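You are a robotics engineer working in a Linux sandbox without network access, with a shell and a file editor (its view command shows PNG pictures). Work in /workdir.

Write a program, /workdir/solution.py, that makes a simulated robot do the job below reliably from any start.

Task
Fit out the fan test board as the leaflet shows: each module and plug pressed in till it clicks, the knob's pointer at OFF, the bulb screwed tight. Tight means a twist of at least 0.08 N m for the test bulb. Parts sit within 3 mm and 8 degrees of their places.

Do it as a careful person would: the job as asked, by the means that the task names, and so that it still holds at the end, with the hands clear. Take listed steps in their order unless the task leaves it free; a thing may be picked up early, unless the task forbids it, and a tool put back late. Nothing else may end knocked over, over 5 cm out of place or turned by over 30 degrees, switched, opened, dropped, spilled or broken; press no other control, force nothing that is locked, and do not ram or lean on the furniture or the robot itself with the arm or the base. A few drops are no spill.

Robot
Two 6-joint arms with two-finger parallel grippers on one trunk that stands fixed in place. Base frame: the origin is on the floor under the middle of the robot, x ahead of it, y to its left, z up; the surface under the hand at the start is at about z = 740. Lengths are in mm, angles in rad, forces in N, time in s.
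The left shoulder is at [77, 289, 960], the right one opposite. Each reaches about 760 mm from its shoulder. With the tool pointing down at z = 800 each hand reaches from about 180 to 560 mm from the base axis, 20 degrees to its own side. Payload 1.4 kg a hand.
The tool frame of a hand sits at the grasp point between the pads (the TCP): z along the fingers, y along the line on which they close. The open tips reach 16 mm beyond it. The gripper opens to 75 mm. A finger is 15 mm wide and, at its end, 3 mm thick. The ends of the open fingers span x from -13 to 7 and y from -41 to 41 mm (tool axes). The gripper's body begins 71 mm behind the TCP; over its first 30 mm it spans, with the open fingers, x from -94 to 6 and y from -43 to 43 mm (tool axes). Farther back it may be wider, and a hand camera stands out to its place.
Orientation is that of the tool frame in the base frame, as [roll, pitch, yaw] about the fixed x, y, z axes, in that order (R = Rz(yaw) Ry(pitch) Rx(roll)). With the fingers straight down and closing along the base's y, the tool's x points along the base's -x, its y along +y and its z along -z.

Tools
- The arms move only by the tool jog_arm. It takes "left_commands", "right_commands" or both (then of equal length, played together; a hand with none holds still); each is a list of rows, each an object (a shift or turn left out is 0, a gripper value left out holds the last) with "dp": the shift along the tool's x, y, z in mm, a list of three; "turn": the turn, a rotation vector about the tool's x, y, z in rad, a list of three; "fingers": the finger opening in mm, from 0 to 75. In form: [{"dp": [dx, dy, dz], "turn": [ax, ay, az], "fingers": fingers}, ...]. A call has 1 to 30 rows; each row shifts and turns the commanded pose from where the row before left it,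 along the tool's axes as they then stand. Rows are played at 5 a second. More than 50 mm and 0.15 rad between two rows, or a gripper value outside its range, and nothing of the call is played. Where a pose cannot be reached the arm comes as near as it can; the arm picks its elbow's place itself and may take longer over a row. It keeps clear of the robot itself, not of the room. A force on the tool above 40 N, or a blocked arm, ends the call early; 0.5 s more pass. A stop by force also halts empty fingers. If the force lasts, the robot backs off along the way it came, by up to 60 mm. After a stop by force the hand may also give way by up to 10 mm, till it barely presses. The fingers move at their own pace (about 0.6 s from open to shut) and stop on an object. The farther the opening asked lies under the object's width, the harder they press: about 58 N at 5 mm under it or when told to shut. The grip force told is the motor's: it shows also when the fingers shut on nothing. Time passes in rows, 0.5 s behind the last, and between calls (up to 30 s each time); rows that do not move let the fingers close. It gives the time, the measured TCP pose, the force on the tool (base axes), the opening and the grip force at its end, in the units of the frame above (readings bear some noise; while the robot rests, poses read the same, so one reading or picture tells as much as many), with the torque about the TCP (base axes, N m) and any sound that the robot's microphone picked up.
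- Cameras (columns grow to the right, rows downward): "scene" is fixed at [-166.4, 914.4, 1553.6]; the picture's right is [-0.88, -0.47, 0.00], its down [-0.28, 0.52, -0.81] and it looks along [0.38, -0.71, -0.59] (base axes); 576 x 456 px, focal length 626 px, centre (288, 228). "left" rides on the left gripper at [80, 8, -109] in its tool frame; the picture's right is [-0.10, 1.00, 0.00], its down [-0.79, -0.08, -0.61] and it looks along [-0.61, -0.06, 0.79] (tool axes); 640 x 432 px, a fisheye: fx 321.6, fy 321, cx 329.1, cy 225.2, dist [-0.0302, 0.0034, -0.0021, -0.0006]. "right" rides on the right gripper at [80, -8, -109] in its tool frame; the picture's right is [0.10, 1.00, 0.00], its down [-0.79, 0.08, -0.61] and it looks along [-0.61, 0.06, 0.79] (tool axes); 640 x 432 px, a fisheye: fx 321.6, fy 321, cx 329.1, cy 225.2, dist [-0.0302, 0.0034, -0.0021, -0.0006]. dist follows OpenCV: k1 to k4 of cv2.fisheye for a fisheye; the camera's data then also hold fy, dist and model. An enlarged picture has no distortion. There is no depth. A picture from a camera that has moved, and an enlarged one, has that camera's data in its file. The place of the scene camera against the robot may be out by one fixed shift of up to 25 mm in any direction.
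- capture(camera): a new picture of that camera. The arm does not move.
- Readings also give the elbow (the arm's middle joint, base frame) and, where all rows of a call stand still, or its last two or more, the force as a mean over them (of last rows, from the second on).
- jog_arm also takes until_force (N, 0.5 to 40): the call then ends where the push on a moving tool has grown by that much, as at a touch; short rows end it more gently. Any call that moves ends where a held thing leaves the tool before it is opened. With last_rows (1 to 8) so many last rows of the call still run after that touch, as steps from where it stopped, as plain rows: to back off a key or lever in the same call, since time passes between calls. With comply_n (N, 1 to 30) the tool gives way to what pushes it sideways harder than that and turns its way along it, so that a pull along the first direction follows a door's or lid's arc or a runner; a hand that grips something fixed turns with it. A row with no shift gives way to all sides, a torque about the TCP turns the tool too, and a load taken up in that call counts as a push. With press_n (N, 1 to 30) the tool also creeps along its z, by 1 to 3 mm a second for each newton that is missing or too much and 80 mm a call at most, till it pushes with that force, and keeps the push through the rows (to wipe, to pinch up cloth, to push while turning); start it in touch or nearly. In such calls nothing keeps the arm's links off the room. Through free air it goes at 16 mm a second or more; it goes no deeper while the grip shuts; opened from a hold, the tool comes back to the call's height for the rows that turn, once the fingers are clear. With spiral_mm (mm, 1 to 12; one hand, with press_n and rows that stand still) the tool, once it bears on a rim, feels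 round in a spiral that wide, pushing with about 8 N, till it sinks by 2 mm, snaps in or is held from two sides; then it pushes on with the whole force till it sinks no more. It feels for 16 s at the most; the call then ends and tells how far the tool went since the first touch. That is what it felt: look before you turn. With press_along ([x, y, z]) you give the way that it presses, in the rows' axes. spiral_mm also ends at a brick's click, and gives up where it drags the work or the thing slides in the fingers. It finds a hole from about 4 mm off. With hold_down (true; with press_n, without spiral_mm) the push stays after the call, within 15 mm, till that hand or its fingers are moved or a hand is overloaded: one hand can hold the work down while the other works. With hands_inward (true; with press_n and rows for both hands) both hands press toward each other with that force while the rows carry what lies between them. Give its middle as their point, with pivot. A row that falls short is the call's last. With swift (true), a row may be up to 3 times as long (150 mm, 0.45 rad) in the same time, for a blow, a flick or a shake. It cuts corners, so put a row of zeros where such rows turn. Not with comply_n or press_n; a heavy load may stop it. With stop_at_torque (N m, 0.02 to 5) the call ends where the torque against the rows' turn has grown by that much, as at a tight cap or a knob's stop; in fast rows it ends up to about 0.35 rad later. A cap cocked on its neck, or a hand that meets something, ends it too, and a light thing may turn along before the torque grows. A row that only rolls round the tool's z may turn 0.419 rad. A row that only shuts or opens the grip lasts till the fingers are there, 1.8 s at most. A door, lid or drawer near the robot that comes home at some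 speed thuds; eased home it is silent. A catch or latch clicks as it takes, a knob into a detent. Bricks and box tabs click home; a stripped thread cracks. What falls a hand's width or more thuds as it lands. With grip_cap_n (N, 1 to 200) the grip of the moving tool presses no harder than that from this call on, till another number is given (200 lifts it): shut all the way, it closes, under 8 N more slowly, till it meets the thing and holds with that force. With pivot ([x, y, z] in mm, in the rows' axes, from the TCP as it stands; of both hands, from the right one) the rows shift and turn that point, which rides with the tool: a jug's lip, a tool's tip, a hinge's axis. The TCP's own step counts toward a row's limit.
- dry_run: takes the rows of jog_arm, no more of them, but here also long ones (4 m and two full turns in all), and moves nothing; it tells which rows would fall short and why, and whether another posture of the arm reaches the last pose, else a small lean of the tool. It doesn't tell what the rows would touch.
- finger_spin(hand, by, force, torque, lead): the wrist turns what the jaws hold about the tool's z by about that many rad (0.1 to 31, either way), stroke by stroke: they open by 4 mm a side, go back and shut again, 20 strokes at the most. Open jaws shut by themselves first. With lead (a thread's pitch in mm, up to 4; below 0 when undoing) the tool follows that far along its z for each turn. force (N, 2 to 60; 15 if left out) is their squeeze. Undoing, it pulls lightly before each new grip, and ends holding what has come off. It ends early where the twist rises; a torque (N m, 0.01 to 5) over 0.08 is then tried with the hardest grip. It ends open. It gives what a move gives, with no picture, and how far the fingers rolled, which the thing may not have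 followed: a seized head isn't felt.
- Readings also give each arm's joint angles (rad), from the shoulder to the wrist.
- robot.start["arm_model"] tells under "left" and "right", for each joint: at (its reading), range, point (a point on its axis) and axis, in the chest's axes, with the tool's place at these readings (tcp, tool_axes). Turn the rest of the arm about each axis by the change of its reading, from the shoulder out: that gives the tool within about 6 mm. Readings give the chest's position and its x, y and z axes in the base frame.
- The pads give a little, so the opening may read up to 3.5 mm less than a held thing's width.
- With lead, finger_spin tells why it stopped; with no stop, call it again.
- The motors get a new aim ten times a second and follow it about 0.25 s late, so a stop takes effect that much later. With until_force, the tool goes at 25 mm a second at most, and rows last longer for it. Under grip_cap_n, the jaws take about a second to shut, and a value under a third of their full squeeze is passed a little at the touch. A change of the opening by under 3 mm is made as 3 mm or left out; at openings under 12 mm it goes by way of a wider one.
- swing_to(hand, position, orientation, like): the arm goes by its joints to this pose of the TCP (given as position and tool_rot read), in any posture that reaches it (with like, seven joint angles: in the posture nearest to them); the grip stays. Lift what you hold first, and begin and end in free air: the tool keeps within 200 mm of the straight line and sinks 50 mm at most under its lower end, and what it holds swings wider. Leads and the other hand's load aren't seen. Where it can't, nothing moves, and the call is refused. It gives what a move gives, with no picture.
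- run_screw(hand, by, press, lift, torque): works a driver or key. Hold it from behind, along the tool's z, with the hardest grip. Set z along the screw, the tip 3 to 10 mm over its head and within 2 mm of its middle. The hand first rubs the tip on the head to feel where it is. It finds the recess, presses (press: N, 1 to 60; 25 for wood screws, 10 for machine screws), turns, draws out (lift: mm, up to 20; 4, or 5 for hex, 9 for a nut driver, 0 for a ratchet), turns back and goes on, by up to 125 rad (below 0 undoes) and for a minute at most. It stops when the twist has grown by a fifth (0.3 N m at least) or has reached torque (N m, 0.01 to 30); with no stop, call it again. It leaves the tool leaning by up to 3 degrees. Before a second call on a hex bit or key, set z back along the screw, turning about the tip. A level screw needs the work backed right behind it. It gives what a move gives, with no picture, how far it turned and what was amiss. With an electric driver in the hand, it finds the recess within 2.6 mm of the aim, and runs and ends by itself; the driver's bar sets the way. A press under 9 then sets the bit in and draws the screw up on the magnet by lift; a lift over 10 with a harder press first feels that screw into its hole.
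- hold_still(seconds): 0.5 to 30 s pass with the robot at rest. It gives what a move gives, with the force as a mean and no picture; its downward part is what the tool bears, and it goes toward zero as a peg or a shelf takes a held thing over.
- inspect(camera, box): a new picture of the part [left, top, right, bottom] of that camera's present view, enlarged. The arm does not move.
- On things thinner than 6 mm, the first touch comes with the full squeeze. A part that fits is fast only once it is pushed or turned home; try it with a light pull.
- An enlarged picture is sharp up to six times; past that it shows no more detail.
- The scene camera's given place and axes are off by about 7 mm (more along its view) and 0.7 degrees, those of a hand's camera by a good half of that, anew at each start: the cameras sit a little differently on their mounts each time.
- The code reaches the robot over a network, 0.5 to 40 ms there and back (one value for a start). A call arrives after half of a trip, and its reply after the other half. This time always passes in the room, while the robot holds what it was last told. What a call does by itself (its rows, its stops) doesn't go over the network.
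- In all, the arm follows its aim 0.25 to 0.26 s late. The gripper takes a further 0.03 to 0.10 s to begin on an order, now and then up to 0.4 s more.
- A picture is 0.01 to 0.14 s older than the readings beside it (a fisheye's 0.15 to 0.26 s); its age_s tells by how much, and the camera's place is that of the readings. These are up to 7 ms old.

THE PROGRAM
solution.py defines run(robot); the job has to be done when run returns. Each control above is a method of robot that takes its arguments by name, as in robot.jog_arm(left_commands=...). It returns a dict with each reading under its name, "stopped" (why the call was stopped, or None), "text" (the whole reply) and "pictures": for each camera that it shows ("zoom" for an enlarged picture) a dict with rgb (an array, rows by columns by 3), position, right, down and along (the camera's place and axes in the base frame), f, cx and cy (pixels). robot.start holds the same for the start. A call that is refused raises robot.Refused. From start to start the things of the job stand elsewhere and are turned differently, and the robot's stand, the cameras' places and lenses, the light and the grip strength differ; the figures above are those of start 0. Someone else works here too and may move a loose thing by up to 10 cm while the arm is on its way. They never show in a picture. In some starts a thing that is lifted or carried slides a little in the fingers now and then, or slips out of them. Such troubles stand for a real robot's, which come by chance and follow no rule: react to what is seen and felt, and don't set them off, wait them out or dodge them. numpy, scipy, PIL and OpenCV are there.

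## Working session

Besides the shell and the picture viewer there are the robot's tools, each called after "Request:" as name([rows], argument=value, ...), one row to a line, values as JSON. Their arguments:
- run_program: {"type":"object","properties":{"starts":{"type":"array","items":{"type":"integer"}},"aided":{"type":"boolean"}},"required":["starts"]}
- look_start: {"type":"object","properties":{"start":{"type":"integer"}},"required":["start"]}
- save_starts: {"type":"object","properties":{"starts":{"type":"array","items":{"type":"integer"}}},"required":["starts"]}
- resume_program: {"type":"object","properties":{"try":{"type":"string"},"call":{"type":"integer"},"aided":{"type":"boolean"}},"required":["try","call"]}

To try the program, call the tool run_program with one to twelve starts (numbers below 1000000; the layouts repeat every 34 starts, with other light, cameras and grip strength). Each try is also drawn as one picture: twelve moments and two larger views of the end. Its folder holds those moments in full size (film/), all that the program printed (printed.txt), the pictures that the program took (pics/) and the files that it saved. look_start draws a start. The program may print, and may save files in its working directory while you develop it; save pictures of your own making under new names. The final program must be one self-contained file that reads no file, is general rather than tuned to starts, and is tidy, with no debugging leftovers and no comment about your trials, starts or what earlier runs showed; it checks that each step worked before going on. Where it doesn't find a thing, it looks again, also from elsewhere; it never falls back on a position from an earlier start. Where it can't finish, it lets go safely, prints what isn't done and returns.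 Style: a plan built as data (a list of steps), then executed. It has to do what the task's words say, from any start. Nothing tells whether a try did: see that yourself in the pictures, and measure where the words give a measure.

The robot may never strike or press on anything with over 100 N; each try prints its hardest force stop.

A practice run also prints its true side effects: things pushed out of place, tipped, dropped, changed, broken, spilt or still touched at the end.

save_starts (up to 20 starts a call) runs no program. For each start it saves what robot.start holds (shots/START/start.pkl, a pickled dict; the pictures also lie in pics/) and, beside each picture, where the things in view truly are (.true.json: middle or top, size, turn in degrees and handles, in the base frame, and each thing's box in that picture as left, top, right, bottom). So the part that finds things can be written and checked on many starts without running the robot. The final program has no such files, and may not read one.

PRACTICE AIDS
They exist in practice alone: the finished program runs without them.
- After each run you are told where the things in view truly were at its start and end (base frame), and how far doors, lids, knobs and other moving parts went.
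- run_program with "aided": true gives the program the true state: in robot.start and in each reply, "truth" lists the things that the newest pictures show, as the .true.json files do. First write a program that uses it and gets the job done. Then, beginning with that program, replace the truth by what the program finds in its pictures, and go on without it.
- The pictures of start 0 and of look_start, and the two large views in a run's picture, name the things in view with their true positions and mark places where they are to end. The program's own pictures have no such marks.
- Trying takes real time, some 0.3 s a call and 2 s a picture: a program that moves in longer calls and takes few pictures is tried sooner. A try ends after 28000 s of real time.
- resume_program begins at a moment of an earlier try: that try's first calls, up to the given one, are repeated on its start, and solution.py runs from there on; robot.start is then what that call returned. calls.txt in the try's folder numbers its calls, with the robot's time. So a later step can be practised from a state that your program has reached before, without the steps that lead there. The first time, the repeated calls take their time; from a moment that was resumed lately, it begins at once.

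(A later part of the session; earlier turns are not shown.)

```bash
cd /workdir && cat src/00_head.py src/05_plan.py src/10_geom.py src/20_shapes.py src/25_catalogue.py src/30_vision.py
```

```text
import math
from collections import Counter, namedtuple
from contextlib import suppress
from functools import cache, cached_property, partial

import cv2
import numpy as np
from scipy.sparse.csgraph import dijkstra
from scipy.spatial import ConvexHull
from scipy.spatial.distance import cdist
from scipy.spatial.transform import Rotation

cv2.setNumThreads(1)
OPPONENT = np.array([[0.33, 0.34, 0.33], [1.2, -1.2, 0], [-0.7, -0.7, 1.4]], np.float32)

# The leaflet's order: each part's kind, its place on the board, how high its foot ends above the plate, and how deep it goes in.
Step = namedtuple("Step", "kind x y z depth")
PLAN = [Step("bulb holder", -104, 35, -16, 16), Step("capacitor socket", -24, 35, -16, 16),
        Step("two-pin socket", 52, 35, -16, 16), Step("three-pin socket", 116, 35, -16, 16),
        Step("main switch", -116, -35, -16, 16), Step("fuse base", -80, -35, -16, 16), Step("pilot lamp", -44, -35, -16, 16),
        Step("rocker switch", -4, -35, -16, 16), Step("rocker switch", 27, -35, -16, 16), Step("rocker switch", 58, -35, -16, 16),
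        Step("fan regulator", 116, -35, -16, 16),
        Step("bulb", -104, 35, 11, 14),
        Step("fuse carrier", -80, -35, -2, 13), Step("knob", 116, -35, 11.5, 10.5),
        Step("capacitor", -43, 35, -1, 12), Step("capacitor", -5, 35, -1, 12),
        Step("neon tester", 52, 35, -5.2, 16.2), Step("three-pin plug", 116, 35, -5.3, 16.3)]


# ---------------------------------------------------------------- rigid motions, one or many at a time

def norm(v):
    return np.sqrt(np.square(v).sum(-1))


def unit(v):
    return v / np.maximum(norm(v)[..., None], 1e-12)


def about(axis, angle):
    R, i, j = np.zeros(np.shape(angle) + (3, 3)), (axis + 1) % 3, (axis + 2) % 3
    R[..., axis, axis] = 1
    R[..., i, i] = R[..., j, j] = np.cos(angle)
    R[..., j, i] = np.sin(angle)
    R[..., i, j] = -R[..., j, i]
    return R


rx, ry, rz = (partial(about, axis) for axis in range(3))


def frame(R=np.eye(3), p=(0, 0, 0)):
    T = np.zeros(np.broadcast_shapes(np.shape(R)[:-2], np.shape(p)[:-1]) + (4, 4))
    T[..., :3, :3], T[..., :3, 3], T[..., 3, 3] = R, p, 1
    return T


def shift(x=0, y=0, z=0):
    return frame(p=np.stack(np.broadcast_arrays(x, y, z), -1))


def inv(T):
    R = T[..., :3, :3].swapaxes(-1, -2)
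    return frame(R, -(R @ T[..., :3, 3:])[..., 0])


def apply(T, points):
    return np.asarray(points) @ T[..., :3, :3].swapaxes(-1, -2) + (T[..., :3, 3] if np.ndim(points) == 1 else T[..., None, :3, 3])


def turn(vector):
    return Rotation.from_rotvec(np.array(vector, float)).as_matrix()


def turn_of(R):
    return Rotation.from_matrix(np.array(R)).as_rotvec()


def twist(x):
    """The motion made of a shift x[:3] and a rotation vector x[3:]."""
    return frame(turn(x[..., 3:]), x[..., :3])


def twist_of(T):
    return np.concatenate([T[..., :3, 3], turn_of(T[..., :3, :3])], -1)


def offset(now, goal):
    """The shift and the turn, along the base's axes, from one pose to another."""
    return np.r_[goal[:3, 3] - now[:3, 3], turn_of(goal[:3, :3] @ now[:3, :3].T)]


def between(start, goal, shares):
    step = np.multiply.outer(shares, offset(start, goal))
    return frame(turn(step[..., 3:]) @ start[:3, :3], start[:3, 3] + step[..., :3])


def adjoint(T):
    """Carries small twists from the frame T into the frame that T is given in."""
    R, (x, y, z) = T[:3, :3], T[:3, 3]
    A = np.zeros((6, 6))
    A[:3, :3] = A[3:, 3:] = R
    A[:3, 3:] = np.array([[0, -z, y], [z, 0, -x], [-y, x, 0]]) @ R
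    return A


def stiffness(mm, degrees):
    """Information matrix of a pose that is known to so many mm and degrees along its axes."""
    return np.diag(1 / np.r_[np.broadcast_to(mm, 3), np.radians(np.broadcast_to(degrees, 3))] ** 2)


def wrap(a):
    return (a + np.pi) % (2 * np.pi) - np.pi


def heading(v):
    return np.arctan2(v[..., 1], v[..., 0])


def grid(*axes):
    return np.stack(np.meshgrid(*axes, indexing="ij"), -1).reshape(-1, len(axes)).astype(float)


# ---------------------------------------------------------------- shapes

def circle(r, x=0, y=0, n=24):
    a = np.arange(n) * 2 * np.pi / n
    return np.c_[x + r * np.cos(a), y + r * np.sin(a)]


def rounded(corners, r, inset=0):
    """Outline of a counter-clockwise polygon with corners rounded to radius r."""
    corners = np.asarray(corners, float)
    along = unit(np.roll(corners, -1, 0) - corners)
    outward = np.c_[along[:, 1], -along[:, 0]]
    points = []
    for corner, a, b in zip(corners, np.roll(outward, 1, 0), outward):
        centre = corner - r * (a + b) / (1 + a @ b)
        points += [centre + (r - inset) * unit(a + t * (b - a)) for t in (0, 0.36, 0.64, 1)]
    return np.array(points)


def rect(w, d, x=0, y=0):
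    return np.array([[-w, -d], [w, -d], [w, d], [-w, d]]) / 2 + [x, y]


def at(outline, z):
    return np.c_[outline, np.full(len(outline), z)]


def prism(outline, bottom, top):
    return [at(outline, bottom), at(outline, top)]


def lathe(profile, x=0, y=0, n=24):
    return [at(circle(r, x, y, n), z) for r, z in profile]


def pillow(corners, r, bottom, top, fillet):
    """A prism with rounded corners and filleted top and bottom edges."""
    steps = [(fillet * (1 - math.sin(a)), fillet * (1 - math.cos(a))) for a in np.linspace(0, np.pi / 2, 4)]
    return ([at(rounded(corners, r, i), bottom + h) for i, h in steps]
            + [at(rounded(corners, r, i), top - h) for i, h in steps[::-1]])


class Shape:
    """Convex solids, each lofted through rings, and outlines drawn on them, as sampled edges."""

    def __init__(self, solids, marks=(), spacing=2.0):
        self.hulls, edges = [], []
        for rings in solids:
            a = np.array(rings, float)
            b = np.roll(a, -1, 1)
            sides = unit(np.cross(b[1:] - a[:-1], a[1:] - b[:-1]))
            ends = [sign * unit(np.cross(a[k], b[k]).sum(0)) for sign, k in ((-1, 0), (1, -1))]
            normals = np.vstack([sides.reshape(-1, 3), ends])
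            self.hulls.append(np.c_[normals, (a.reshape(-1, 3) @ normals.T).max(0)])
            faces = np.concatenate([np.broadcast_to(ends[0], a[:1].shape), sides, np.broadcast_to(ends[1], a[:1].shape)])
            for p, q, m, n in ((a, b, faces[:-1], faces[1:]), (a[:-1], a[1:], sides, np.roll(sides, 1, 1))):
                edges.append(np.concatenate([p, q, m, n, (m * n).sum(-1, keepdims=True) < 0.78], -1).reshape(-1, 13))
        for ring, normal in marks:
            normal = np.broadcast_to(normal, ring.shape)
            sides = np.c_[ring, np.roll(ring, -1, 0), normal, normal, np.ones(len(ring))]
            edges.append(sides if len(ring) > 2 else sides[:1])
        edges = np.vstack(edges)
        length = np.linalg.norm(edges[:, 3:6] - edges[:, :3], axis=1)
        count = np.ceil(length / spacing + 0.013).astype(int)
        owner = np.repeat(np.arange(len(edges)), count)
        t = ((np.arange(len(owner)) - (np.cumsum(count) - count)[owner] + 0.5) / count[owner])[:, None]
        edges = edges[owner]
        self.points = edges[:, :3] * (1 - t) + edges[:, 3:6] * t
        self.tangents = unit(edges[:, 3:6] - edges[:, :3])
        self.faces = edges[:, 6:9], edges[:, 9:12]
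        self.sharp = edges[:, 12] > 0
        self.weights = (length / count)[owner]
        self.corners = np.vstack([np.vstack(rings) for rings in solids] or [ring for ring, _ in marks])
        self.low, self.high = self.corners.min(0), self.corners.max(0)
        self.centre = (self.low + self.high) / 2
        self.radius = norm(self.corners - self.centre).max()
        volumes = np.array([ConvexHull(np.vstack(rings)).volume for rings in solids])
        self.volume = volumes.sum()
        self.heart = sum(volume / self.volume * np.vstack(rings).mean(0) for volume, rings in zip(volumes, solids))

    def hides(self, points, eye, margin):
        """Which points lie behind the shape, grown by margin, as seen from eye."""
        hidden = np.zeros(len(points), bool)
        for hull in self.hulls:
            near = points @ hull[:, :3].T - hull[:, 3] - margin
            step = near - (hull[:, :3] @ eye - hull[:, 3] - margin)
            t = near / np.where(abs(step) < 1e-9, 1e-9, step)
            hidden |= np.where(step > 0, t, 0).max(1, initial=0) < np.where(step > 0, 1, t).min(1, initial=1)
        return hidden

    def seen_from(self, eye):
        """Indices of the edge samples that show from eye, and which of them lie on the outline."""
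        rays = eye - self.points
        a, b = ((face * rays).sum(1) > 0 for face in self.faces)
        index = np.flatnonzero((a != b) | (a & self.sharp))
        index = index[~self.hides(self.points[index], eye, -0.12)]
        return index, (a != b)[index]

    def distance(self, points):
        """A lower bound on each point's distance from the shape."""
        return np.concatenate([np.min([(batch @ hull[:, :3].T - hull[:, 3]).max(1) for hull in self.hulls], 0)
                               for batch in np.array_split(points, 1 + len(points) // 3000)])


class Thing:
    """A part or a piece of furniture; pad is the room that is left round it beyond the usual."""

    def __init__(self, kind, pose, shape=None, pad=0.0):
        self.kind, self.pose, self.shape, self.pad = kind, pose, shape or SHAPES[kind], pad

    @property
    def middle(self):
        return apply(self.pose, self.shape.centre)


def unhidden(points, eye, covers, but=None):
    """Which points are hidden from eye by none of the covers: pairs of a thing and the margin round it."""
    good = np.ones(len(points), bool)
    for thing, margin in covers:
        if thing is not but:
            back, shape = inv(thing.pose), thing.shape
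            local, origin = apply(back, points), apply(back, eye)
            rays = local - origin
            t = np.clip(rays @ (shape.centre - origin) / (rays * rays).sum(1), 0, 1)
            near = good & (norm(origin + t[:, None] * rays - shape.centre) < shape.radius + margin)
            if near.any():
                good[near] = ~shape.hides(local[near], origin, margin)
    return good


# ---------------------------------------------------------------- the board and its parts

TABLE, PLATE = 740.0, 780.0
UP = np.array([0.0, 0.0, 1.0])
BODY, CAP = 16.0, 27.0
WINDOWS = [(-104, 35, 48), (-24, 35, 74), (52, 35, 32), (116, 35, 48), (-116, -35, 26), (-80, -35, 30),
           (-44, -35, 26), (-4, -35, 26), (27, -35, 26), (58, -35, 26), (116, -35, 48)]
PLATE_OUTLINE = rect(292, 141, 8, -1)


def drawn(outline, z):
    return at(outline, z + 0.05), UP


def board_shape():
    """The board, with x to the right and y to the back, and its origin on the plate."""
    marks = [drawn(rounded(PLATE_OUTLINE, 3), -0.05)]
    for x, y, width in WINDOWS:
        window = rect(width - 3.6, 40.4, x, y)
        marks.append(drawn(window, -0.05))
        for a, b in zip(at(window, -3), np.roll(at(window, -3), -1, 0)):
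            marks.append((np.array([a + 4 * unit(b - a), b - 4 * unit(b - a)]), np.cross(UP, unit(b - a))))
    return Shape([], marks)


def module(width, solids=(), marks=()):
    body = [at(rect(width - 6.6, 37.4), 0), *prism(rect(width - 4, 40), 1.3, BODY + 0.2)]
    return Shape([body, prism(rounded(rect(width, 44), 2), BODY, CAP), *solids], marks, 1.5)


def pin(r, top, x, y):
    return lathe([(r - 0.9, 0), (r, 1.1), (r, top + 0.3)], x, y, 10)


def blade(y):
    return [at(rect(1, 6, 0, y), 0), *prism(rect(2, 7, 0, y), 0.8, 13.3)]


def holes(*places):
    return [drawn(circle(r, x, y, 12), CAP) for r, x, y in places]


def dome(r, z, rise, start=0.0):
    return [(r * math.cos(a), z + rise * math.sin(a)) for a in np.linspace(start, 1.42, 7)]


PLUG_OUTLINE = [(-19, -18), (19, -18), (19, 2), (8, 20), (-8, 20), (-19, 2)]
SHAPES = {
    "bulb holder": module(48, [lathe([(18, CAP - 0.2), (18, 45.7)], n=32)], [drawn(circle(13.3, n=32), 45.7)]),
    "capacitor socket": module(74, marks=holes(*[(1.75, x, y) for x, y in grid([-19, 19], [-5, 5])])),
    "two-pin socket": module(32, marks=holes((2.25, 0, -8), (2.25, 0, 8))),
    "three-pin socket": module(48, marks=holes((3.75, 0, 11), (2.75, -9.5, -8), (2.75, 9.5, -8))),
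    "main switch": module(26, [pillow(rect(15, 30), 2.05, 22, 31, 2)]),
    "fuse base": module(30, marks=[drawn(rect(2.6, 7.6, 0, y), CAP) for y in (-11, 11)]),
    "pilot lamp": module(26, [lathe([(7, CAP - 0.2)] + dome(7, 28.7, 3), n=20)]),
    "rocker switch": module(26, [pillow(rect(15, 30), 2.05, 22, 31, 2)]),
    "fan regulator": module(48, [lathe([(3, CAP - 0.2), (3, 37), (2, 38)], n=16)],
                            [drawn(rect(13, 6, x, 17.35), CAP) for x in (-14.5, 14.5)]),
    "bulb": Shape([lathe([(5, 0), (12.7, 4.6), (12.7, 19.7)], n=32), lathe([(14.6, 19.5), (15.05, 31.5)], n=32),
                   lathe([(13.2, 27), (21.05, 44), (22.3, 48.6), (22.2, 52.6), (21.3, 61.5), (19.3, 64.8), (16.25, 67.6),
                          (10.4, 71.4), (3, 73)], n=32)], spacing=1.5),
    "fuse carrier": Shape([pillow(rect(18, 38), 3.05, 13, 33, 3), blade(-11), blade(11)], spacing=1.2),
    "knob": Shape([lathe([(12, 0), (12.35, 19.2)])], [drawn(rect(2.2, 9.8, 0, 6.8), 19.2)], 1.2),
    "capacitor": Shape([lathe([(12, 12), (12, 52.2), (11.2, 53)], n=32), pin(1.5, 12, 0, -5), pin(1.5, 12, 0, 5)],
                       [(at(circle(12.05, n=32), z), at(circle(1, n=32), 0)) for z in (41.4, 46.5)], 1.2),
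    "neon tester": Shape([pillow(rect(22, 34), 4.05, 16.2, 38.2, 4), pin(2, 16.2, 0, -8), pin(2, 16.2, 0, 8),
                          lathe([(5, 38), (3, 41.2)], n=16)], spacing=1.2),
    "three-pin plug": Shape([pillow(PLUG_OUTLINE, 4, 16.3, 40, 1.5), pin(3.5, 16.3, 0, 11), pin(2.5, 16.3, -9.5, -8),
                             pin(2.5, 16.3, 9.5, -8)] + [lathe([(3, 39.8), (2, 42)], x, -7, 12) for x in (-10, 0, 10)],
                            spacing=1.2),
}
BOARD = board_shape()
BOARD_BOX = Shape([prism(rect(298, 147, 8, -1), TABLE - PLATE, 0)], spacing=20)
RACKS = {"long rack": ((285, -30), Shape([prism(rect(166, 55), 0, 24)], spacing=4)),
         "short rack": ((285, 60), Shape([prism(rect(150, 60), 0, 24)], spacing=4))}

# Each kind's colour (hue against the white plate, then brightness against the table), and the number of
# turns about its axis that leave it the same (0: any turn).
WHITE, CREAM, BLACK = (0.97, 0.99, 1.04, 1.45), (1.03, 1.02, 0.95, 1.33), (0.95, 0.98, 1.07, 0.45)
LOOKS = {"bulb holder": (BLACK, 2), "capacitor socket": ((0.57, 0.87, 1.56, 0.9), 2),
         "two-pin socket": ((0.93, 0.98, 1.09, 0.98), 2), "three-pin socket": (CREAM, 1),
         "main switch": ((1.55, 0.71, 0.74, 0.72), 2), "fuse base": ((1.22, 0.91, 0.87, 0.57), 2),
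         "pilot lamp": ((0.65, 1.46, 0.89, 0.72), 2), "rocker switch": (WHITE, 2), "fan regulator": (WHITE, 1),
         "bulb": (WHITE, 0), "fuse carrier": (CREAM, 2), "knob": (BLACK, 1), "capacitor": (WHITE, 2),
         "neon tester": ((1.55, 0.9, 0.55, 0.8), 2), "three-pin plug": ((1.36, 1.13, 0.51, 0.9), 1)}
TABLE_HUE = np.array([1.115, 1.02, 0.865])
ROUND = ("bulb", "knob", "capacitor")
LOOSE = (*ROUND, "fuse carrier", "neon tester", "three-pin plug")


def likenesses(kind):
    """The turns about its axis that leave a part's outer form the same."""
    return rz(np.arange(0, 2 * np.pi, 0.1 if kind in ROUND else 2 * np.pi / LOOKS[kind][1]))


def stood(shape, R, place=(0, 0, 0)):
    """The pose of a shape that is turned by R and stands with its middle over a place."""
    return frame(R, place - np.r_[R[:2] @ shape.centre, (shape.corners @ R[2]).min()])


@cache
def rests(kind, leaning=False):
    """The poses in which a part can lie on a level top, or else lean on something; upright comes first."""
    shape, downs = SHAPES[kind], [-UP]
    planes = ConvexHull(shape.corners - shape.heart).equations
    planes = planes[np.argsort(-planes[:, 3])]
    tipped = [(planes[:, :3] @ R @ (shape.corners - shape.heart).T).max(1) for R in turn(0.12 * unit(grid(*[[-1, 0, 1]] * 3)))]
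    all_round = rz(2.4 * np.arange(600)) @ ry(np.arccos(np.linspace(-1, 1, 600))) @ UP
    for down in [*planes[np.min(tipped, 0) + planes[:, 3] > -0.02, :3], *all_round[:600 * leaning]]:
        if (likenesses(kind) @ down @ np.transpose(downs)).max() < (0.955 if leaning else 0.9):
            downs.append(down)
    return [stood(shape, R) for R in [np.eye(3)] + [ry(np.pi - math.acos(min(down[2], 1))) @ rz(-heading(down)) for down in downs[1:]]]


# ---------------------------------------------------------------- fitting shapes to pictures

class View:
    """An undistorted picture with its camera's pose and the things that may hide part of it."""

    def __init__(self, picture, camera, hand, white):
        self.rgb, self.f, self.white = picture["rgb"], picture["f"], np.float32(white)
        self.middle = np.array([picture["cx"], picture["cy"]]) - 0.5
        self.size = np.array(self.rgb.shape[1::-1])
        self.camera, self.eye, self.hand, self.covers = camera, camera[:3, 3], hand, []
        self.levels, self.maps = {}, {}

    def level(self, k):
        """Brightness and two colour differences, at 1 / 2 ** k of the full size."""
        if k not in self.levels:
            if k:
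                self.levels[k] = cv2.pyrDown(self.level(k - 1))
            else:
                smooth = cv2.GaussianBlur(self.rgb.astype(np.float32), (0, 0), 0.7)
                self.levels[k] = cv2.transform(smooth, OPPONENT)
        return self.levels[k]

    def pixels(self, points):
        c = apply(inv(self.camera), points)
        return c[..., :2] / np.maximum(c[..., 2:], 1) * self.f + self.middle

    def ground(self, uv, z):
        """The points at the height z that show at these pixels."""
        rays = np.concatenate([(uv - self.middle) / self.f, np.ones_like(uv[..., :1])], -1) @ self.camera[:3, :3].T
        return self.eye + rays * ((z - self.eye[2]) / np.minimum(rays[..., 2:], -0.02))

    def shows(self, points, but=None):
        """Which points fall in the picture and are hidden by nothing."""
        uv = self.pixels(points)
        return ((uv > 3) & (uv < self.size - 4)).all(1) & unhidden(points, self.eye, self.hand + self.covers, but)

    def move(self, motion):
        """Puts the camera and its hand elsewhere."""
        self.camera = motion @ self.camera
        self.eye = self.camera[:3, 3]
        for thing, _ in self.hand:
            thing.pose = motion @ thing.pose

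    def edges(self, shape, pose, most, but=None):
        """At most so many evenly spread edge samples of the shape that show, and the share that shows."""
        index, _ = shape.seen_from(apply(inv(pose), self.eye))
        if len(index) > most:
            total = np.cumsum(shape.weights[index])
            index = index[np.searchsorted(total, (np.arange(most) + 0.5) / most * total[-1])]
        good = self.shows(apply(pose, shape.points[index]), but=but)
        return index[good], good.mean() if len(good) else 0.0

    def lines(self, shape, pose, index):
        """Pixels and normals of edge samples, and how a twist of the shape moves them along the normals."""
        T = inv(self.camera) @ pose
        local = shape.points[index]
        c, d = apply(T, local), shape.tangents[index] @ T[:3, :3].T
        flat = c[:, :2] / c[:, 2:]
        along = unit(d[:, :2] - flat * d[:, 2:])
        normal = np.c_[-along[:, 1], along[:, 0]]
        pull = (np.c_[normal, -(normal * flat).sum(1)] * self.f / c[:, 2:]) @ T[:3, :3]
        return flat * self.f + self.middle, normal, np.c_[pull, np.cross(local, pull)]

    def crossings(self, uv, normal, reach):
        """Offsets and strengths of the picture's edges across each line, within reach pixels."""
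        k = int(np.clip(math.floor(math.log2(reach / 7)), 0, 3))
        step = 2 ** k * 0.7
        count = int(reach / step) + 2
        offsets = np.arange(-count, count + 1) * step
        along = np.c_[normal[:, 1], -normal[:, 0]] * 2 ** k * 1.3
        base = uv[:, None] + offsets[:, None] * normal[:, None]
        left, mid, right = (cv2.remap(self.level(k), ((base + s * along[:, None]) / 2 ** k).astype(np.float32), None,
                                      cv2.INTER_LINEAR, borderMode=cv2.BORDER_REPLICATE) for s in (-1, 0, 1))
        profile = (left + mid + right) / 3
        across = np.linalg.norm(profile[:, 2:] - profile[:, :-2], axis=2) / 1.4
        aslant = np.linalg.norm(left - right, axis=2)[:, 2:-2] / 2.6
        a, b, c = across[:, :-2], across[:, 1:-1], across[:, 2:]
        peak = (b > a) & (b >= c)
        fine = np.where(peak, 0.5 * (a - c) / np.minimum(a - 2 * b + c, -1e-9), 0)
        grain = 0.022 * (profile[:, 2:-2, 0] + 14)
        strength = peak * b ** 2 / (b ** 2 + 4 * aslant ** 2 + grain ** 2) * np.sqrt(b / (b.max(1, keepdims=True) + 1e-9))
        return offsets[2:-2] + fine * step, strength


Fit = namedtuple("Fit", "pose score information shown")


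def fit_shape(views, shape, pose, prior, reach, but=None, most=220, riders=()):
    """Refines a pose on the edges in the views, searching reach mm at first.

    prior is the information matrix of pose, in the shape's frame; riders are things that move with it.
    """
    members = [(shape, np.eye(4), but)] + [(t.shape, inv(pose) @ t.pose, t) for t in riders]
    T, score, shown, information = pose, 0.0, 0.0, np.zeros((6, 6))
    for stage, span in enumerate([reach * 0.45 ** k for k in range(6) if reach * 0.45 ** k > 0.55] + [0.5, 0.5]):
        if stage % 2 == 0:
            samples = [[view.edges(s, T @ place, most if s is shape else 90, own) for s, place, own in members] for view in views]
            shown = max(sample[0][1] for sample in samples)
        rows = []
        for view, sample in zip(views, samples):
            lines = [view.lines(s, T @ place, index) for (s, place, _), (index, _) in zip(members, sample)]
            uv, normal = (np.vstack([line[k] for line in lines]) for k in (0, 1))
            if len(uv) >= 8:
                pixels = max(span * view.f / norm(apply(T, shape.centre) - view.eye), 2.2)
                slopes = np.vstack([line[2] @ adjoint(inv(member[1])) for line, member in zip(lines, members)])
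                rows.append((slopes, *view.crossings(uv, normal, pixels * 1.3), pixels / 2))
        if not rows:
            return Fit(T, 0.0, np.zeros((6, 6)), 0.0)
        x, away = np.zeros(6), twist_of(inv(pose) @ T)
        for _ in range(5):
            information, push, hits = np.zeros((6, 6)), np.zeros(6), []
            for slopes, offsets, strength, sigma in rows:
                w = strength * np.exp(-0.5 * ((offsets - (slopes @ x)[:, None]) / sigma) ** 2)
                total = w.sum(1)
                goal = (w * offsets).sum(1) / (total + 1e-9)
                weight = total / (total + 0.2) / (4 * sigma ** 2)
                information += slopes.T @ (slopes * weight[:, None])
                push += slopes.T @ (goal * weight)
                hits.append(w.max(1))
            x = np.linalg.solve(information + prior, push - prior @ away)
        T = T @ twist(x)
        score = float(np.concatenate(hits).mean())
    return Fit(T, score, information, shown)
```

```bash
cd /workdir && cat src/70_sight.py src/75_hands.py
```

```text
# ---------------------------------------------------------------- looking closely

def look(cell, arm, points):
    """A view of the points that knows what may hide them."""
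    view, other = arm.shoot(points), cell.other(arm)
    view.covers = ([(t, 0.4) for t in cell.parts] + finger_covers(other.tool, other.gap, 3)
                   + [(t, -3.5 if t.kind in RACKS else -0.6) for t in cell.fixed if t.kind == "board" or t.kind in RACKS])
    return view


def surroundings(part, margin):
    return part.middle + grid([-1, 1], [-1, 1], [-1, 1]) * (0.6 * part.shape.radius + margin)


def register(cell, view):
    """Moves a view to where the board and its modules show it to be, and gives that motion."""
    A = adjoint(inv(view.camera) @ cell.board)
    box, modules = next(t for t in cell.fixed if t.kind == "board"), [t for t in cell.fitted if t.kind not in LOOSE]
    fit = fit_shape([view], BOARD, cell.board, A.T @ stiffness(1.5, 0.3) @ A, 3.5, box, 900, modules)
    motion = cell.board @ inv(fit.pose) if fit.score > 0.35 else np.eye(4)
    trace("reg %.2f" % fit.score, deg6(offset(view.camera, motion @ view.camera)))  #dev
    view.move(motion)
    return motion


def vantage(cell, arm, points, distances, liking, but=None):
    """Sets the arm's camera where it sees most of the points, if it can; liking rates the directions to look from."""
    target, other = points.mean(0), cell.other(arm)
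    q = cell.outlooks(arm, target, distances)
    eyes = (arm.model.tool(q) @ arm.model.mount)[:, :3, 3]
    merit = liking(unit(eyes - target)) - norm(eyes - target) / 400 - 0.15 * abs(q - arm.q).max(1)
    covers = finger_covers(other.tool, other.gap, 3) + [(t, 0.4) for t in cell.parts + cell.fixed if t.kind in (*SHAPES, "board")]
    centres, radii = cell.balls(other, other.q)
    for k in np.argsort(-merit)[:120]:
        free = (cdist(np.linspace(target, eyes[k], 12), centres[radii > 0]) - radii[radii > 0]).min() > 5
        merit[k] += 2 * free * unhidden(points, eyes[k], covers, but).mean()
    for k in np.argsort(-merit)[:3]:
        with suppress(Trouble):
            cell.travel(arm, q[k], 0)
            trace("vantage %.2f" % merit[k], arm.hand, unit(eyes[k] - target), norm(eyes[k] - target).round())  #dev
            return True
    return False


def locate(cell, arm, part):
    """Measures a part that lies in view, even if it has shifted or toppled; one that isn't there is forgotten."""
    view = look(cell, arm, surroundings(part, 22))
    view.covers = [cover for cover in view.covers if cover[0] is not part]
    fit = best_lie(view, part.kind, part.pose, 7)
    for usual in (True, False):
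        if fit.score < 0.6:
            floor = max(apply(part.pose, part.shape.corners)[:, 2].min(), TABLE)
            merit, _, other = recognise(view, [part.kind], view.pixels(part.middle), floor, usual)
            trace("  again %.2f: %.2f %.2f" % (fit.score, merit, other.score if other else 0))  #dev
            if merit > 0.38 and other.score > max(0.62, fit.score + 0.06):
                fit = best_lie(view, part.kind, other.pose, 3)
    trace("locate %.2f shown %.2f" % (fit.score, fit.shown), deg6(offset(part.pose, fit.pose)))  #dev
    if fit.score < 0.45:
        cell.forget(part)
        raise Trouble(f"the {part.kind} isn't where it was")
    part.pose = fit.pose


def fit_held(arm, views, tool, turns=False):
    """Measures where the part sits in the fingers; with turns, also how it is turned.

    Edges of the board can pass for the part's, so it is taken to sit as it first did, unless it has clearly slid.
    """
    part, first = arm.part, arm.held if arm.first_held is None else arm.first_held
    A = adjoint(shift(z=-11) @ first)
    spread = np.linalg.inv(A.T @ stiffness((3, 0.8, 3), (1.2, 5, 1.2)) @ A)
    spread[5, 5] += 0.03 * (part.kind in ("knob", "capacitor"))
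    prior = np.linalg.inv(spread)
    fit = fit_shape(views, part.shape, tool @ first, prior, 3.5, but=part)
    for least, slips in ((0.58, grid([-6, 0, 6], [0, 7], [-0.25, 0, 0.25])), (0.48, grid([-10, 0, 10], [-4, 4, 12], np.arange(-1.2, 1.3, 0.3)))):
        if fit.score < least:
            poses = tool @ shift(slips[:, 0], 0, slips[:, 1] + 11) @ frame(ry(slips[:, 2])) @ shift(z=-11) @ first
            fit = max([fit] + [fit_shape(views, part.shape, pose, prior, 5, but=part, most=120) for pose in poses],
                      key=lambda other: other.score * min(other.shown + 0.6, 1) - 0.005 * norm((other.pose - tool @ first)[:3, 3]))
    slid = arm.first_held is None or turns
    if not slid:
        steady = fit_shape(views, part.shape, tool @ first, 30 * prior, 1.2, but=part)
        slid = fit.score > steady.score + 0.08
        fit = fit if slid else steady
    if turns and part.kind in ROUND:
        fit = best_turn(views, part.kind, fit.pose, prior, part, 0.02)
    trace("held %.2f shown %.2f" % (fit.score, fit.shown), deg6(offset(arm.held, inv(tool) @ fit.pose)), "SLID" * (slid and arm.first_held is not None and not turns))  #dev
    if fit.score < 0.4:
        raise Trouble(f"the {part.kind} isn't seen in the fingers")
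    arm.held, part.pose = inv(tool) @ fit.pose, fit.pose
    if slid:
        arm.first_held = arm.held


def check_held(cell, arm):
    fit_held(arm, [look(cell, arm, surroundings(arm.part, 15))], arm.tool)


def sight(cell, arm, watching):
    """Measures the held part against the board, and gives its pose in the frame of the tool as that reads."""
    part = arm.part
    views = [look(cell, eye, surroundings(part, 45)) for eye in [arm, cell.other(arm)][:1 + watching]]
    tool = register(cell, views[0]) @ arm.tool
    part.pose = tool @ arm.held
    if watching:
        register(cell, views[1])
    fit_held(arm, views, tool, watching)
    return inv(arm.tool) @ part.pose


def watch(cell, arm):
    """Sets the other hand's camera where it sees the held part's foot from another side, if it can."""
    part = arm.part
    foot = part.shape.corners[part.shape.corners[:, 2] < 0.1]
    foot = apply(part.pose, foot[::1 + len(foot) // 8] - UP)
    own = unit(apply(arm.tool, arm.model.mount[:3, 3]) - foot.mean(0))
    return vantage(cell, cell.other(arm), np.vstack([foot, foot - 14 * UP * (part.pose[2, 3] > PLATE + 26)]), [190, 260, 340],
                   lambda rays: norm(np.cross(rays, own)) - 0.4 * abs(rays[:, 2] - 0.4))


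def measure_seated(cell, arm, part, seat):
    """Measures a part that stands in its seat; gives its height over its goal, and the motion from true poses to the arm's readings."""
    view = look(cell, arm, surroundings(part, 45))
    motion, A, wobble = register(cell, view), adjoint(shift(z=-10)), 6 if part.kind == "bulb" else 0.7
    prior = A.T @ stiffness((0.4, 0.4, 4), (wobble, wobble, 1)) @ A
    goal, fit = nearest_twin(part, seat), Fit(None, 0, None, 0)
    for leans in ([0], [-0.12, 0, 0.12]):
        if fit.score < 0.58:
            x, y, z = grid(leans, leans, np.arange(0, 13, 3)).T
            starts = goal @ shift(z=z + 10) @ frame(rx(x * wobble / 6) @ ry(y * wobble / 6)) @ shift(z=-10)
            fit = max((fit_shape([view], part.shape, start, prior, 2.5, but=part, most=160) for start in starts),
                      key=lambda fit: fit.score - 0.012 * abs(fit.pose - part.pose)[2, 3])
    trace("in seat %.2f shown %.2f" % (fit.score, fit.shown), deg6(offset(goal, fit.pose)))  #dev
    if fit.score < 0.35:
        raise Trouble(f"the {part.kind} isn't seen in its seat")
    part.pose = fit.pose
    return (fit.pose - goal)[2, 3], inv(motion)


# ---------------------------------------------------------------- taking, handing over and laying down

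def squeeze(part):
    return 25 if part.kind == "bulb" else 200


def opening(cell, arm, part, tool, width):
    """The opening at which the fingers have most room between a part and its neighbours."""
    gaps = np.minimum(width + np.arange(4, 17, 2), 75)
    centres, radii = hand_balls(np.repeat(tool[None], len(gaps), 0), gaps, arm.side)
    room = clearance(centres[:, radii == 0] + 4 * UP, 0, cell.around(part), 9)
    return gaps[np.minimum(room, (gaps - width) / 2).argmax()]


def hover(cell, part, grip):
    """Brings a hand, open, to where it starts for a grip."""
    arm, tool = grip.arm, part.pose @ grip.tool
    cell.travel(arm, arm.reach(frame(p=45 * grip.back) @ tool), opening(cell, arm, part, tool, grip.width))


def straddle(arm, part, tool):
    """Gets the fingers round a part that is as wide as they open: one goes down first, and shoves the part against itself."""
    across, tips = tool[:3, 1], apply(tool, [0, 0, 14])
    lift = apply(part.pose, part.shape.corners)[:, 2].max() - apply(tool, FINGER_POINTS)[:, 2].min() - 0.5
    rolled = frame(turn(0.14 * np.cross(UP, across)), tips + lift * UP + 3.5 * across) @ frame(p=-tips) @ tool
    arm.glide(shift(z=14) @ rolled)
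    arm.settle(shift(z=14) @ rolled, mm=(1, 1, 3), degrees=(1, 1, 2), tries=3)
    arm.glide(rolled, 35)
    arm.settle(rolled, mm=(1.5, 1.5, 1), degrees=(1, 1, 2), tries=3)
    trace("rolled", deg6(offset(rolled, arm.tool)))  #dev
    arm.glide(frame(p=-8 * across) @ rolled, 20)
    trace("shoved", deg6(offset(frame(p=-8 * across) @ rolled, arm.tool)))  #dev
    part.pose = frame(p=-7 * across) @ part.pose
    arm.glide(frame(p=-7.5 * across) @ tool, 20)


def close_on(part, grip, force):
    """Goes in from where the hand hovers and grips the part."""
    arm, tool, wide = grip.arm, part.pose @ grip.tool, grip.arm.gap
    if grip.width > WIDE:
        straddle(arm, part, tool)
    else:
        near = frame(p=np.clip((arm.tool - tool)[:3, 3] @ grip.back, 0, 17) * grip.back) @ tool
        arm.glide(near)
        arm.settle(near, mm=max(0.15 * (wide - grip.width), 0.6) + 3 * abs(grip.back), degrees=(2, 2, 2), tries=3)
        arm.glide(tool, 35)
    short = arm.settle(part.pose @ grip.tool, mm=(1.3, 1.3, 1), degrees=(2.5, 2.5, 2.5), tries=3)
    trace("at grip", deg6(offset(part.pose @ grip.tool, arm.tool)), arm.gap, grip.width)  #dev
    if short > 4:
        raise Trouble(f"the fingers can't get round the {part.kind}")
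    arm.grip(grip.width - 14, force)
    if not -5.5 < arm.gap - grip.width < 2.5:
        trace("gap", arm.gap)  #dev
        arm.grip(wide)
        raise Trouble(f"the fingers missed the {part.kind}")
    astray = twist_of(inv(arm.tool) @ part.pose @ grip.tool) * [1, 0, 1, 0, 1, 0]
    arm.part, arm.held, arm.first_held, arm.pinched, arm.strikes = part, twist(astray) @ inv(grip.tool), None, arm.gap, 0


def carried_over(part, grip, before):
    """The same grip on a part that has been measured anew, if that has changed little but a round one's roll; else None."""
    roll = heading(part.pose[:3, :2].T @ before[:3, 0]) * (part.kind in ROUND)
    tool = frame(rz(roll)) @ grip.tool
    change = offset(before @ grip.tool, part.pose @ tool)
    reached = np.isfinite(grip.arm.model.joints(part.pose @ tool)).all()
    return grip._replace(tool=tool) if reached and norm(change[:3]) < 4 and norm(change[3:]) < 0.1 else None


def take(cell, part, grip, choose):
    """Hovers over a part and measures it till the grip, as choose renews it, suits where the part lies; then picks it up."""
    for looks in range(6):
        arm, tool, cell.tried = grip.arm, part.pose @ grip.tool, grip
        trace(part.kind, arm.hand, "cost %.1f" % grip.cost, desc(tool), "w%.0f" % grip.width, "" if grip.back is UP else "FETCH")  #dev
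        cell.park(cell.other(arm))
        eye = apply(tool, arm.model.mount[:3, 3]) + 45 * grip.back
        points = apply(part.pose, part.shape.points[part.shape.seen_from(apply(inv(part.pose), eye))[0][::5]])
        hidden = unhidden(points, eye, [(t, -1) for t in cell.around(part)]).mean() < 0.55
        if not (hidden and not looks and vantage(cell, arm, points, [220, 300], lambda rays: rays[:, 2], part)):
            hover(cell, part, grip)
            if hidden and looks or looks == 5:
                break
        before = part.pose
        locate(cell, arm, part)
        renewed = carried_over(part, grip, before) if looks else None
        grip = renewed or choose(grip)
        if grip.cost > FETCH + 1:
            raise Trouble(f"no grip on the {part.kind} as it lies")
        change = offset(arm.tool, frame(p=45 * grip.back) @ part.pose @ grip.tool)
        if grip.arm is arm and norm(change[:3]) < 12 and norm(change[3:]) < 0.2 and arm.gap > min(grip.width + 3, 73):
            break
    cell.tried = grip
    close_on(part, grip, squeeze(part))
    grip.arm.glide(frame(p=45 * grip.back) @ grip.arm.tool)
    check_held(cell, grip.arm)


def shove(cell, part):
    """Pushes a part that no grip can take to where it is easier to get at."""
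    arm = cell.arms[int(part.middle[1] < 0)]
    cell.park(cell.other(arm))
    if vantage(cell, arm, apply(part.pose, part.shape.corners[::5]), [220, 300], lambda rays: rays[:, 2], part):
        locate(cell, arm, part)
    push = best_push(cell, part)
    if push is None:
        raise Trouble(f"no way to take the {part.kind}")
    arm = push.arm
    cell.park(cell.other(arm))
    cell.travel(arm, arm.reach(shift(z=45) @ push.start), 0)
    for height in (15, 0):
        arm.glide(shift(z=height) @ push.start, 35)
        arm.settle(shift(z=height) @ push.start, mm=(1.5, 1.5, 2), degrees=(2, 2, 2), tries=3)
    trace("push from", deg6(offset(push.start, arm.tool)))  #dev
    for share in (0.33, 0.67, 1):
        arm.glide(frame(p=share * push.stroke) @ push.start, 25)
        trace("push", deg6(offset(frame(p=share * push.stroke) @ push.start, arm.tool)))  #dev
    part.pose = frame(p=push.way) @ part.pose
    arm.glide(shift(z=4) @ frame(p=-6 * unit(push.way)) @ arm.tool, 25)
    withdraw(arm)


def release(cell, arm):
    part, arm.part = arm.part, None
    arm.grip(min(opening(cell, arm, part, arm.tool, arm.gap + 1.5), arm.gap + 11))


def withdraw(arm):
    """Lifts the hand, as nearly straight up along its pads as it can reach."""
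    ways = [frame(p=up * way_up(arm.tool)) @ arm.tool @ shift(z=-back) for up, back in ((45, 0), (32, 0), (22, 15), (10, 30), (0, 35))]
    arm.glide(next((way for way in ways if np.isfinite(arm.model.joints(way)).all()), arm.tool))


def put_down(cell, arm, goal):
    """Sets the held part down at the pose goal and lets go."""
    part = arm.part
    cell.park(cell.other(arm))
    cell.travel(arm, arm.reach(shift(z=30) @ goal @ inv(arm.held)))
    check_held(cell, arm)
    arm.glide(shift(z=6) @ goal @ inv(arm.held))
    arm.settle(shift(z=6) @ goal, arm.held, mm=(2.5, 2.5, 3), degrees=(1, 1, 3), tries=2)
    for _ in range(3):
        height = part.pose[2, 3]
        arm.glide(shift(z=goal[2, 3] - 4 - height) @ arm.tool, 30)
        if height - part.pose[2, 3] < 1.5 or part.pose[2, 3] < goal[2, 3] + 0.3:
            break
    trace("put", deg6(offset(goal, part.pose)))  #dev
    pose = shift(*(part.pose - goal)[:2, 3]) @ goal
    release(cell, arm)
    part.pose = pose
    cell.shun()
    withdraw(arm)


def hand_over(cell, giver, grip, pose):
    """Holds the part out at pose, where the other hand takes it with that grip."""
    part, taker = giver.part, grip.arm
    cell.park(taker)
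    cell.travel(giver, giver.reach(pose @ inv(giver.held)))
    before = giver.held
    check_held(cell, giver)
    if norm(apply(before, part.shape.centre) - apply(giver.held, part.shape.centre)) > 2.5:
        return
    grip = grip._replace(back=-(part.pose @ grip.tool)[:3, 2])
    cell.travel(taker, taker.reach(part.pose @ grip.tool @ shift(z=-45)), grip.width + 9)
    fit = fit_shape([look(cell, taker, surroundings(part, 15))], part.shape, part.pose, level_prior(part.shape, part.pose, 2, 1.5), 4, but=part)
    trace("offered %.2f shown %.2f" % (fit.score, fit.shown), deg6(offset(part.pose, fit.pose)), desc(giver.tool), desc(taker.tool))  #dev
    if fit.score > 0.45:
        part.pose = fit.pose
    close_on(part, grip, squeeze(part))
    release(cell, giver)
    giver.glide(giver.tool @ shift(z=-45))
    cell.park(giver)
    check_held(cell, taker)
```

```bash
cd /workdir && cat src/77_fit.py src/90_main.py
```

```text
# ---------------------------------------------------------------- pressing in and screwing

def press(arm, pose, aim, force):
    """Leans on the held part, which is at pose, straight down with force N; then eases off, or the robot would take the arm for blocked."""
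    q = arm.reach(pose @ inv(aim))
    rest, full = arm.holding(q), arm.pushing(q, force, aim[:3, 3])
    arm.send([(arm.command + full) / 2, full, full, full, rest + (full - rest) * 0.1 / max(abs(full - rest).max(), 0.1)])


def land(arm, rim, aim):
    """Lets the held part down by the shoulder alone, which keeps it on its line, and tells whether it went in."""
    arm.nudge(np.eye(6)[1] * ((arm.tool @ aim - rim)[2, 3] + 2.5) / -arm.slopes(aim[:3, 3])[2, 1])
    for force in (7, 13):
        press(arm, shift(z=-1) @ arm.tool @ aim, aim, force)
        trace("leaned", deg6(offset(rim, arm.tool @ aim)))  #dev
        if (rim - arm.tool @ aim)[2, 3] > 2.5:
            return True
    return False


def enter(cell, arm, seat):
    """Lines the held part up over its seat and starts it in."""
    part, watching, misses = arm.part, False, 0
    loose = np.array([1, 1, 1, 1, 1, 1 if LOOKS[part.kind][1] else 0.15])
    for _ in range(20):
        goals, costs = seatings(cell, arm, seat)
        if np.isinf(costs).all():
            return
        rim = shift(z=seat.depth) @ goals[np.argmin(costs + 0.4 * norm(turn_of(goals[:, :3, :3] @ part.pose[:3, :3].T)))]
        off = offset(part.pose, rim) * loose
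        if norm(off[:2]) > 15 or norm(off[3:]) > 0.2:
            cell.park(cell.other(arm))
            cell.travel(arm, arm.reach(shift(z=20) @ rim @ inv(arm.held)))
            watching = False
        if not watching and (part.kind == "capacitor" or misses > 1):
            watching = watch(cell, arm)
        aim = sight(cell, arm, watching)
        if in_seat(part, seat):
            arm.held = aim
            return
        sweep = arm.slopes(aim[:3, 3])[:3, 1]
        low = shift(*(4 * sweep / sweep[2])) @ rim
        off = offset(part.pose, low) * loose
        trace("seen", deg6(-off))  #dev
        if norm(off[:2]) > 15 or norm(off[3:]) > 0.2:
            continue
        if norm(off[:2]) > 5 or norm(off[3:]) > 0.08:
            arm.glide(shift(z=max(-off[2], 3)) @ low @ inv(aim), 40)
        far = norm(off[:3]) > 4 or norm(off[3:]) > 0.05
        if far:
            arm.glide(low @ inv(aim), 40)
        before = arm.tool @ aim
        worst = arm.settle(low, aim, (0.35, 0.35, 2.2), (1.5, 1.5, 0.7 / loose[5]), 4, sweep[:2] / sweep[2])
        trace("settled %.1f" % worst, deg6(offset(low, arm.tool @ aim)))  #dev
        if far or norm(offset(before, arm.tool @ aim)[:2]) > 1.5 or worst > 1.7:
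            continue
        if land(arm, rim, aim):
            arm.held = aim
            part.pose = arm.tool @ aim
            return
        misses += 1
        arm.send([arm.holding(arm.q)])
        sight(cell, arm, watching)  #dev
        trace("missed", deg6(offset(rim, part.pose)))  #dev
        arm.glide(shift(z=6) @ arm.tool, 35)
        if misses == 6:
            break
    raise Trouble(f"the {part.kind} won't enter")


def grip_seated(cell, part, seat, grip, force):
    """Grips a part that stands in its seat; gives how high that is, and the seat's pose as the arm reads it."""
    arm = grip.arm
    if np.isinf(grip.cost):
        raise Trouble(f"no grip on the {part.kind} in its seat")
    if norm(offset(arm.tool, seat.pose @ grip.tool) * [1, 1, 0.5, 100, 100, 100]) > 20:
        cell.park(cell.other(arm))
        hover(cell, Thing(part.kind, shift(z=(part.pose - seat.pose)[2, 3]) @ seat.pose), grip)
    height, reading = measure_seated(cell, arm, part, seat)
    heart = apply(grip.tool, [0, 0, 10])[2] * UP
    part.pose = reading @ frame(p=apply(part.pose, heart) - apply(seat.pose, heart)) @ seat.pose
    close_on(part, grip, force)
    return height, reading @ seat.pose


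def press_home(cell, part, seat):
    """Presses a part that is in its seat till it clicks, and lets go. Where the click or the depth is amiss, the camera has to decide."""
    for attempt in range(3):
        arm = cell.holder(part)
        if not arm:
            prospects = Prospects(cell, part, seat)
            grip = prospects.grip(prospects.seated + prospects.costs + np.where(prospects.widths < WIDE, 0, 5))
            arm = grip.arm
            grip_seated(cell, part, seat, grip, 200)
        goal, aim = nearest_twin(part, seat), arm.held
        arm.glide(goal @ inv(aim), 35)
        for force in (13, 20, 25, 29, 33):
            if cell.clicks < cell.due:
                with suppress(Trouble):
                    press(arm, goal, aim, force)
                trace("F", force, deg6(offset(goal, arm.tool @ aim)), cell.clicks - cell.due, arm.reply["stopped"] or "")  #dev
        arm.send([arm.holding(arm.reach(goal @ inv(aim)))] * 2)
        clicked, height = cell.clicks >= cell.due, (part.pose - goal)[2, 3]
        home = clicked and height < 3.2
        if not home:
            with suppress(Trouble):
                height = measure_seated(cell, arm, part, seat)[0]
            home = height < (2 if clicked else 0.8 * attempt if attempt else -np.inf)
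        release(cell, arm)
        cell.park(cell.other(arm))
        withdraw(arm)
        if home:
            cell.due = cell.clicks
            return
        trace("!!! not home", clicked, height)  #dev
        cell.due = max(cell.due, cell.clicks + 1)
    raise Trouble(f"the {part.kind} hasn't clicked home, and stands {height:.1f} mm high")


def stroke(cell, arm, part, axis, force, bite=80):
    """Turns the gripped bulb clockwise about the upright line through axis, so many degrees at a go, till the room ends or the bulb holds back.

    Lets go; gives the way back, and whether the bulb held back.
    """
    path = frame(p=axis) @ frame(rz(np.radians(np.arange(0, -81, -5)))) @ frame(p=-axis) @ arm.tool
    free = np.isfinite(grip_costs(cell.around(part), arm, path, arm.gap + 8, 1, 2))
    path, done, held_back = (shift(z=-0.04 * np.arange(len(path))) @ path)[:np.r_[free, False].argmin()], 0, False
    arm.part = None
    while done < len(path) - 1 and not held_back:
        arm.follow(arm.reach(path[done:done + bite // 5 + 1]), 75, force=force)
        done = min(done + bite // 5, len(path) - 1)
        off = offset(path[done], arm.tool)
        held_back = off[5] > math.radians(0.6) or norm(off[:2]) > 3.5
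        trace("stroke", 5 * done, deg6(off), cell.clicks - cell.due)  #dev
    arm.grip(arm.gap + 15)
    return path[done::-1], held_back


def screw_tight(cell, part, seat):
    """Turns the bulb that is in its holder till it goes no deeper and the lightly gripping fingers slip round it."""
    arm, heights, turned, slips = cell.holder(part), [], [0], 0
    if arm:
        cell.park(cell.other(arm))
        press(arm, shift(z=-4) @ part.pose, arm.held, 7)
        arm.send([arm.holding(arm.q)] * 2)
        stroke(cell, arm, part, seat.pose[:3, 3], 5)
        withdraw(arm)
    grip = Prospects(cell, part, seat).screwing_grip()
    arm, grip = grip.arm, grip._replace(tool=grip.tool @ shift(x=3.5))
    for _ in range(40):
        height, place = grip_seated(cell, part, seat, grip, 8)
        heights.append(height)
        stalled = [turned[-1] - angle for before, angle in zip(heights, turned) if before - height < 0.15 + 0.002 * (turned[-1] - angle)]
        if height < 2 and max(stalled) > (130 if slips < 3 else 35):
            release(cell, arm)
            return withdraw(arm)
        lean = (place - part.pose)[:3, 3] * [1, 1, 0]
        if norm(lean) > 0.8:
            arm.settle(frame(p=lean) @ arm.tool, mm=(0.5, 0.5, 3), degrees=(2.5, 2.5, 4), tries=4)
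        back, held_back = stroke(cell, arm, part, place[:3, 3], 5 if height > 5 else 1, 80 if height > 2.4 else 20)
        slips = (slips + 1) * held_back
        turned.append(turned[-1] + 5 * len(back) - 5)
        if len(back) > 1:
            arm.follow(arm.reach(back), 140)
    raise Trouble("the bulb doesn't come tight")


# ---------------------------------------------------------------- the job

def seat_of(cell, step):
    return Seat(cell.board @ shift(step.x, step.y, step.z), step.depth)


def step_of(part):
    return next(step for step in PLAN if step.kind == part.kind)


def shut_in(cell):
    """A loose part that could be taken much better now than when the board has filled up, or None."""
    for part in cell.parts:
        if part not in cell.fitted + cell.at_hand:
            last = max(k for k, step in enumerate(PLAN) if step.kind == part.kind)
            then = cell.fixed + [Thing(step.kind, seat_of(cell, step).pose) for step in PLAN[:last]]
            tools, widths, _, _ = grasps(part.kind)
            if min(grip_costs(then, arm, part.pose @ tools, widths).min() for arm in cell.arms) > 4:
                late = fetch_grip(cell, part, then).cost
                trace("late", part.kind, "%.1f" % (FETCH - late))  #dev
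                if late > FETCH - 1.5 and late > min(fetch_grip(cell, part, cell.fixed + cell.fitted).cost, FETCH) + 0.4:
                    return part
            cell.at_hand.append(part)
    return None


def fetch(cell, part, step):
    """Picks up the part, or first one that is in the way of it; or pushes it out of a corner."""
    for turns_left in (2, 1, 0):
        wanted = part.kind == step.kind
        choose = partial(Prospects(cell, part, seat_of(cell, step if wanted else step_of(part))).best_grip, wanted)
        grip = choose()
        others = [other for other in cell.parts if other is not part and other not in cell.fitted]
        if grip.cost < FETCH - 1.2 or not (others and turns_left):
            break
        bare = fetch_grip(cell, part, cell.fixed + cell.fitted)
        trace("tight", part.kind, "%.1f bare %.1f" % (FETCH - grip.cost, FETCH - bare.cost))  #dev
        if bare.cost > min(grip.cost - 0.5, FETCH + 0.5):
            break
        balls = arm_balls(bare.arm.model, bare.arm.reach(bare.pose), bare.width + 5)
        part = min(others, key=lambda other: clearance(*balls, [other]))
    if grip.cost < FETCH + 0.3:
        take(cell, part, grip, choose)
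    else:
        shove(cell, part)


def lay_aside(cell, arm):
    place = Prospects(cell, arm.part, seat_of(cell, step_of(arm.part))).best_place(arm)[1]
    if place is None:
        raise Trouble(f"no place for the {arm.part.kind}")
    put_down(cell, arm, place)


def carry(cell, arm, seat):
    """Takes the held part to its seat, or else to the other hand or to the table for a better grip."""
    part, prospects = arm.part, Prospects(cell, arm.part, seat)
    options = [(seatings(cell, arm, seat)[1].min() + 3 * arm.strikes, partial(enter, cell, arm, seat))]
    if options[0][0] > REGRIP + 1:
        cost, grip, pose = prospects.best_meeting(arm)
        options.append((cost + arm.strikes, partial(hand_over, cell, arm, grip, pose)))
        if cost > HAND_OVER + 2.5 or part.pose[2, 2] > 0.9 or arm.strikes:
            cost, pose = prospects.best_place(arm)
            options.append((cost, partial(put_down, cell, arm, pose)))
    cost, action = min(options, key=lambda option: option[0])
    trace("carry", ["%s %.1f" % (a.func.__name__, c) for c, a in options])  #dev
    if np.isinf(cost):
        raise Trouble(f"no way on with the {part.kind}")
    action()


def advance(cell, step):
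    """Makes the next move of a step, going by where things are now; tells whether the step is done."""
    seat = seat_of(cell, step)
    parts = [part for part in cell.parts if part.kind == step.kind and part not in cell.fitted]
    part = min(parts, key=lambda part: (not cell.holder(part), not in_seat(part, seat), part.middle[0]), default=None)
    busy = next((arm for arm in cell.arms if arm.part), None)
    if busy and busy.part is not part:
        lay_aside(cell, busy)
    elif part and in_seat(part, seat):
        if part.kind == "bulb":
            screw_tight(cell, part, seat)
        if cell.holder(part) or cell.clicks < cell.due:
            press_home(cell, part, seat)
        part.pose = nearest_twin(part, seat)
        cell.fitted.append(part)
    elif busy:
        carry(cell, busy, seat)
    elif part is None or cell.last_seen is not None:
        search(cell)
        if step.kind in missing(cell):
            raise Trouble(f"the {step.kind} isn't found")
    else:
        fetch(cell, shut_in(cell) or part, step)
    return part in cell.fitted


def recover(cell):
    """Frees the hands after a trouble; a part that has slipped out is forgotten."""
    cell.shun()
    for arm in sorted(cell.arms, key=lambda arm: arm.part is not None):
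        with suppress(Trouble):
            if arm.slipped:
                cell.forget(arm.part)
                arm.part = None
            arm.strikes += 1
            if cell.room(arm, arm.q) < 12:
                if not arm.part:
                    arm.grip(arm.gap + 8)
                withdraw(arm)


def perform(cell, step):
    """Sees one step through, move by move, and starts afresh from wherever things are after a trouble."""
    troubles, cell.shunned, cell.tried = 0, [], None
    cell.due = cell.clicks + (step.kind != "bulb")
    trace("=====", step.kind)  #dev
    for _ in range(50):
        try:
            if advance(cell, step):
                return
        except Trouble as trouble:
            print(f"{step.kind}: {trouble}")
            recover(cell)
            troubles += 1
            if troubles == 8:
                break
    raise Trouble(f"the {step.kind} couldn't be fitted")


def stand_down(cell):
    """Sets down what a hand still holds and takes both arms back."""
    for arm in cell.arms:
        with suppress(Trouble):
            if arm.part:
                lay_aside(cell, arm)
        with suppress(Trouble):
            cell.park(arm)


def run(robot):
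    cell = Cell(robot)
    try:
        set_up(cell)
        for step in PLAN:
            perform(cell, step)
        print("All parts are fitted.")
    except Trouble as trouble:
        print(f"Stopped: {trouble}. Not done: {', '.join(step.kind for step in PLAN[len(cell.fitted):])}.")
    stand_down(cell)
```

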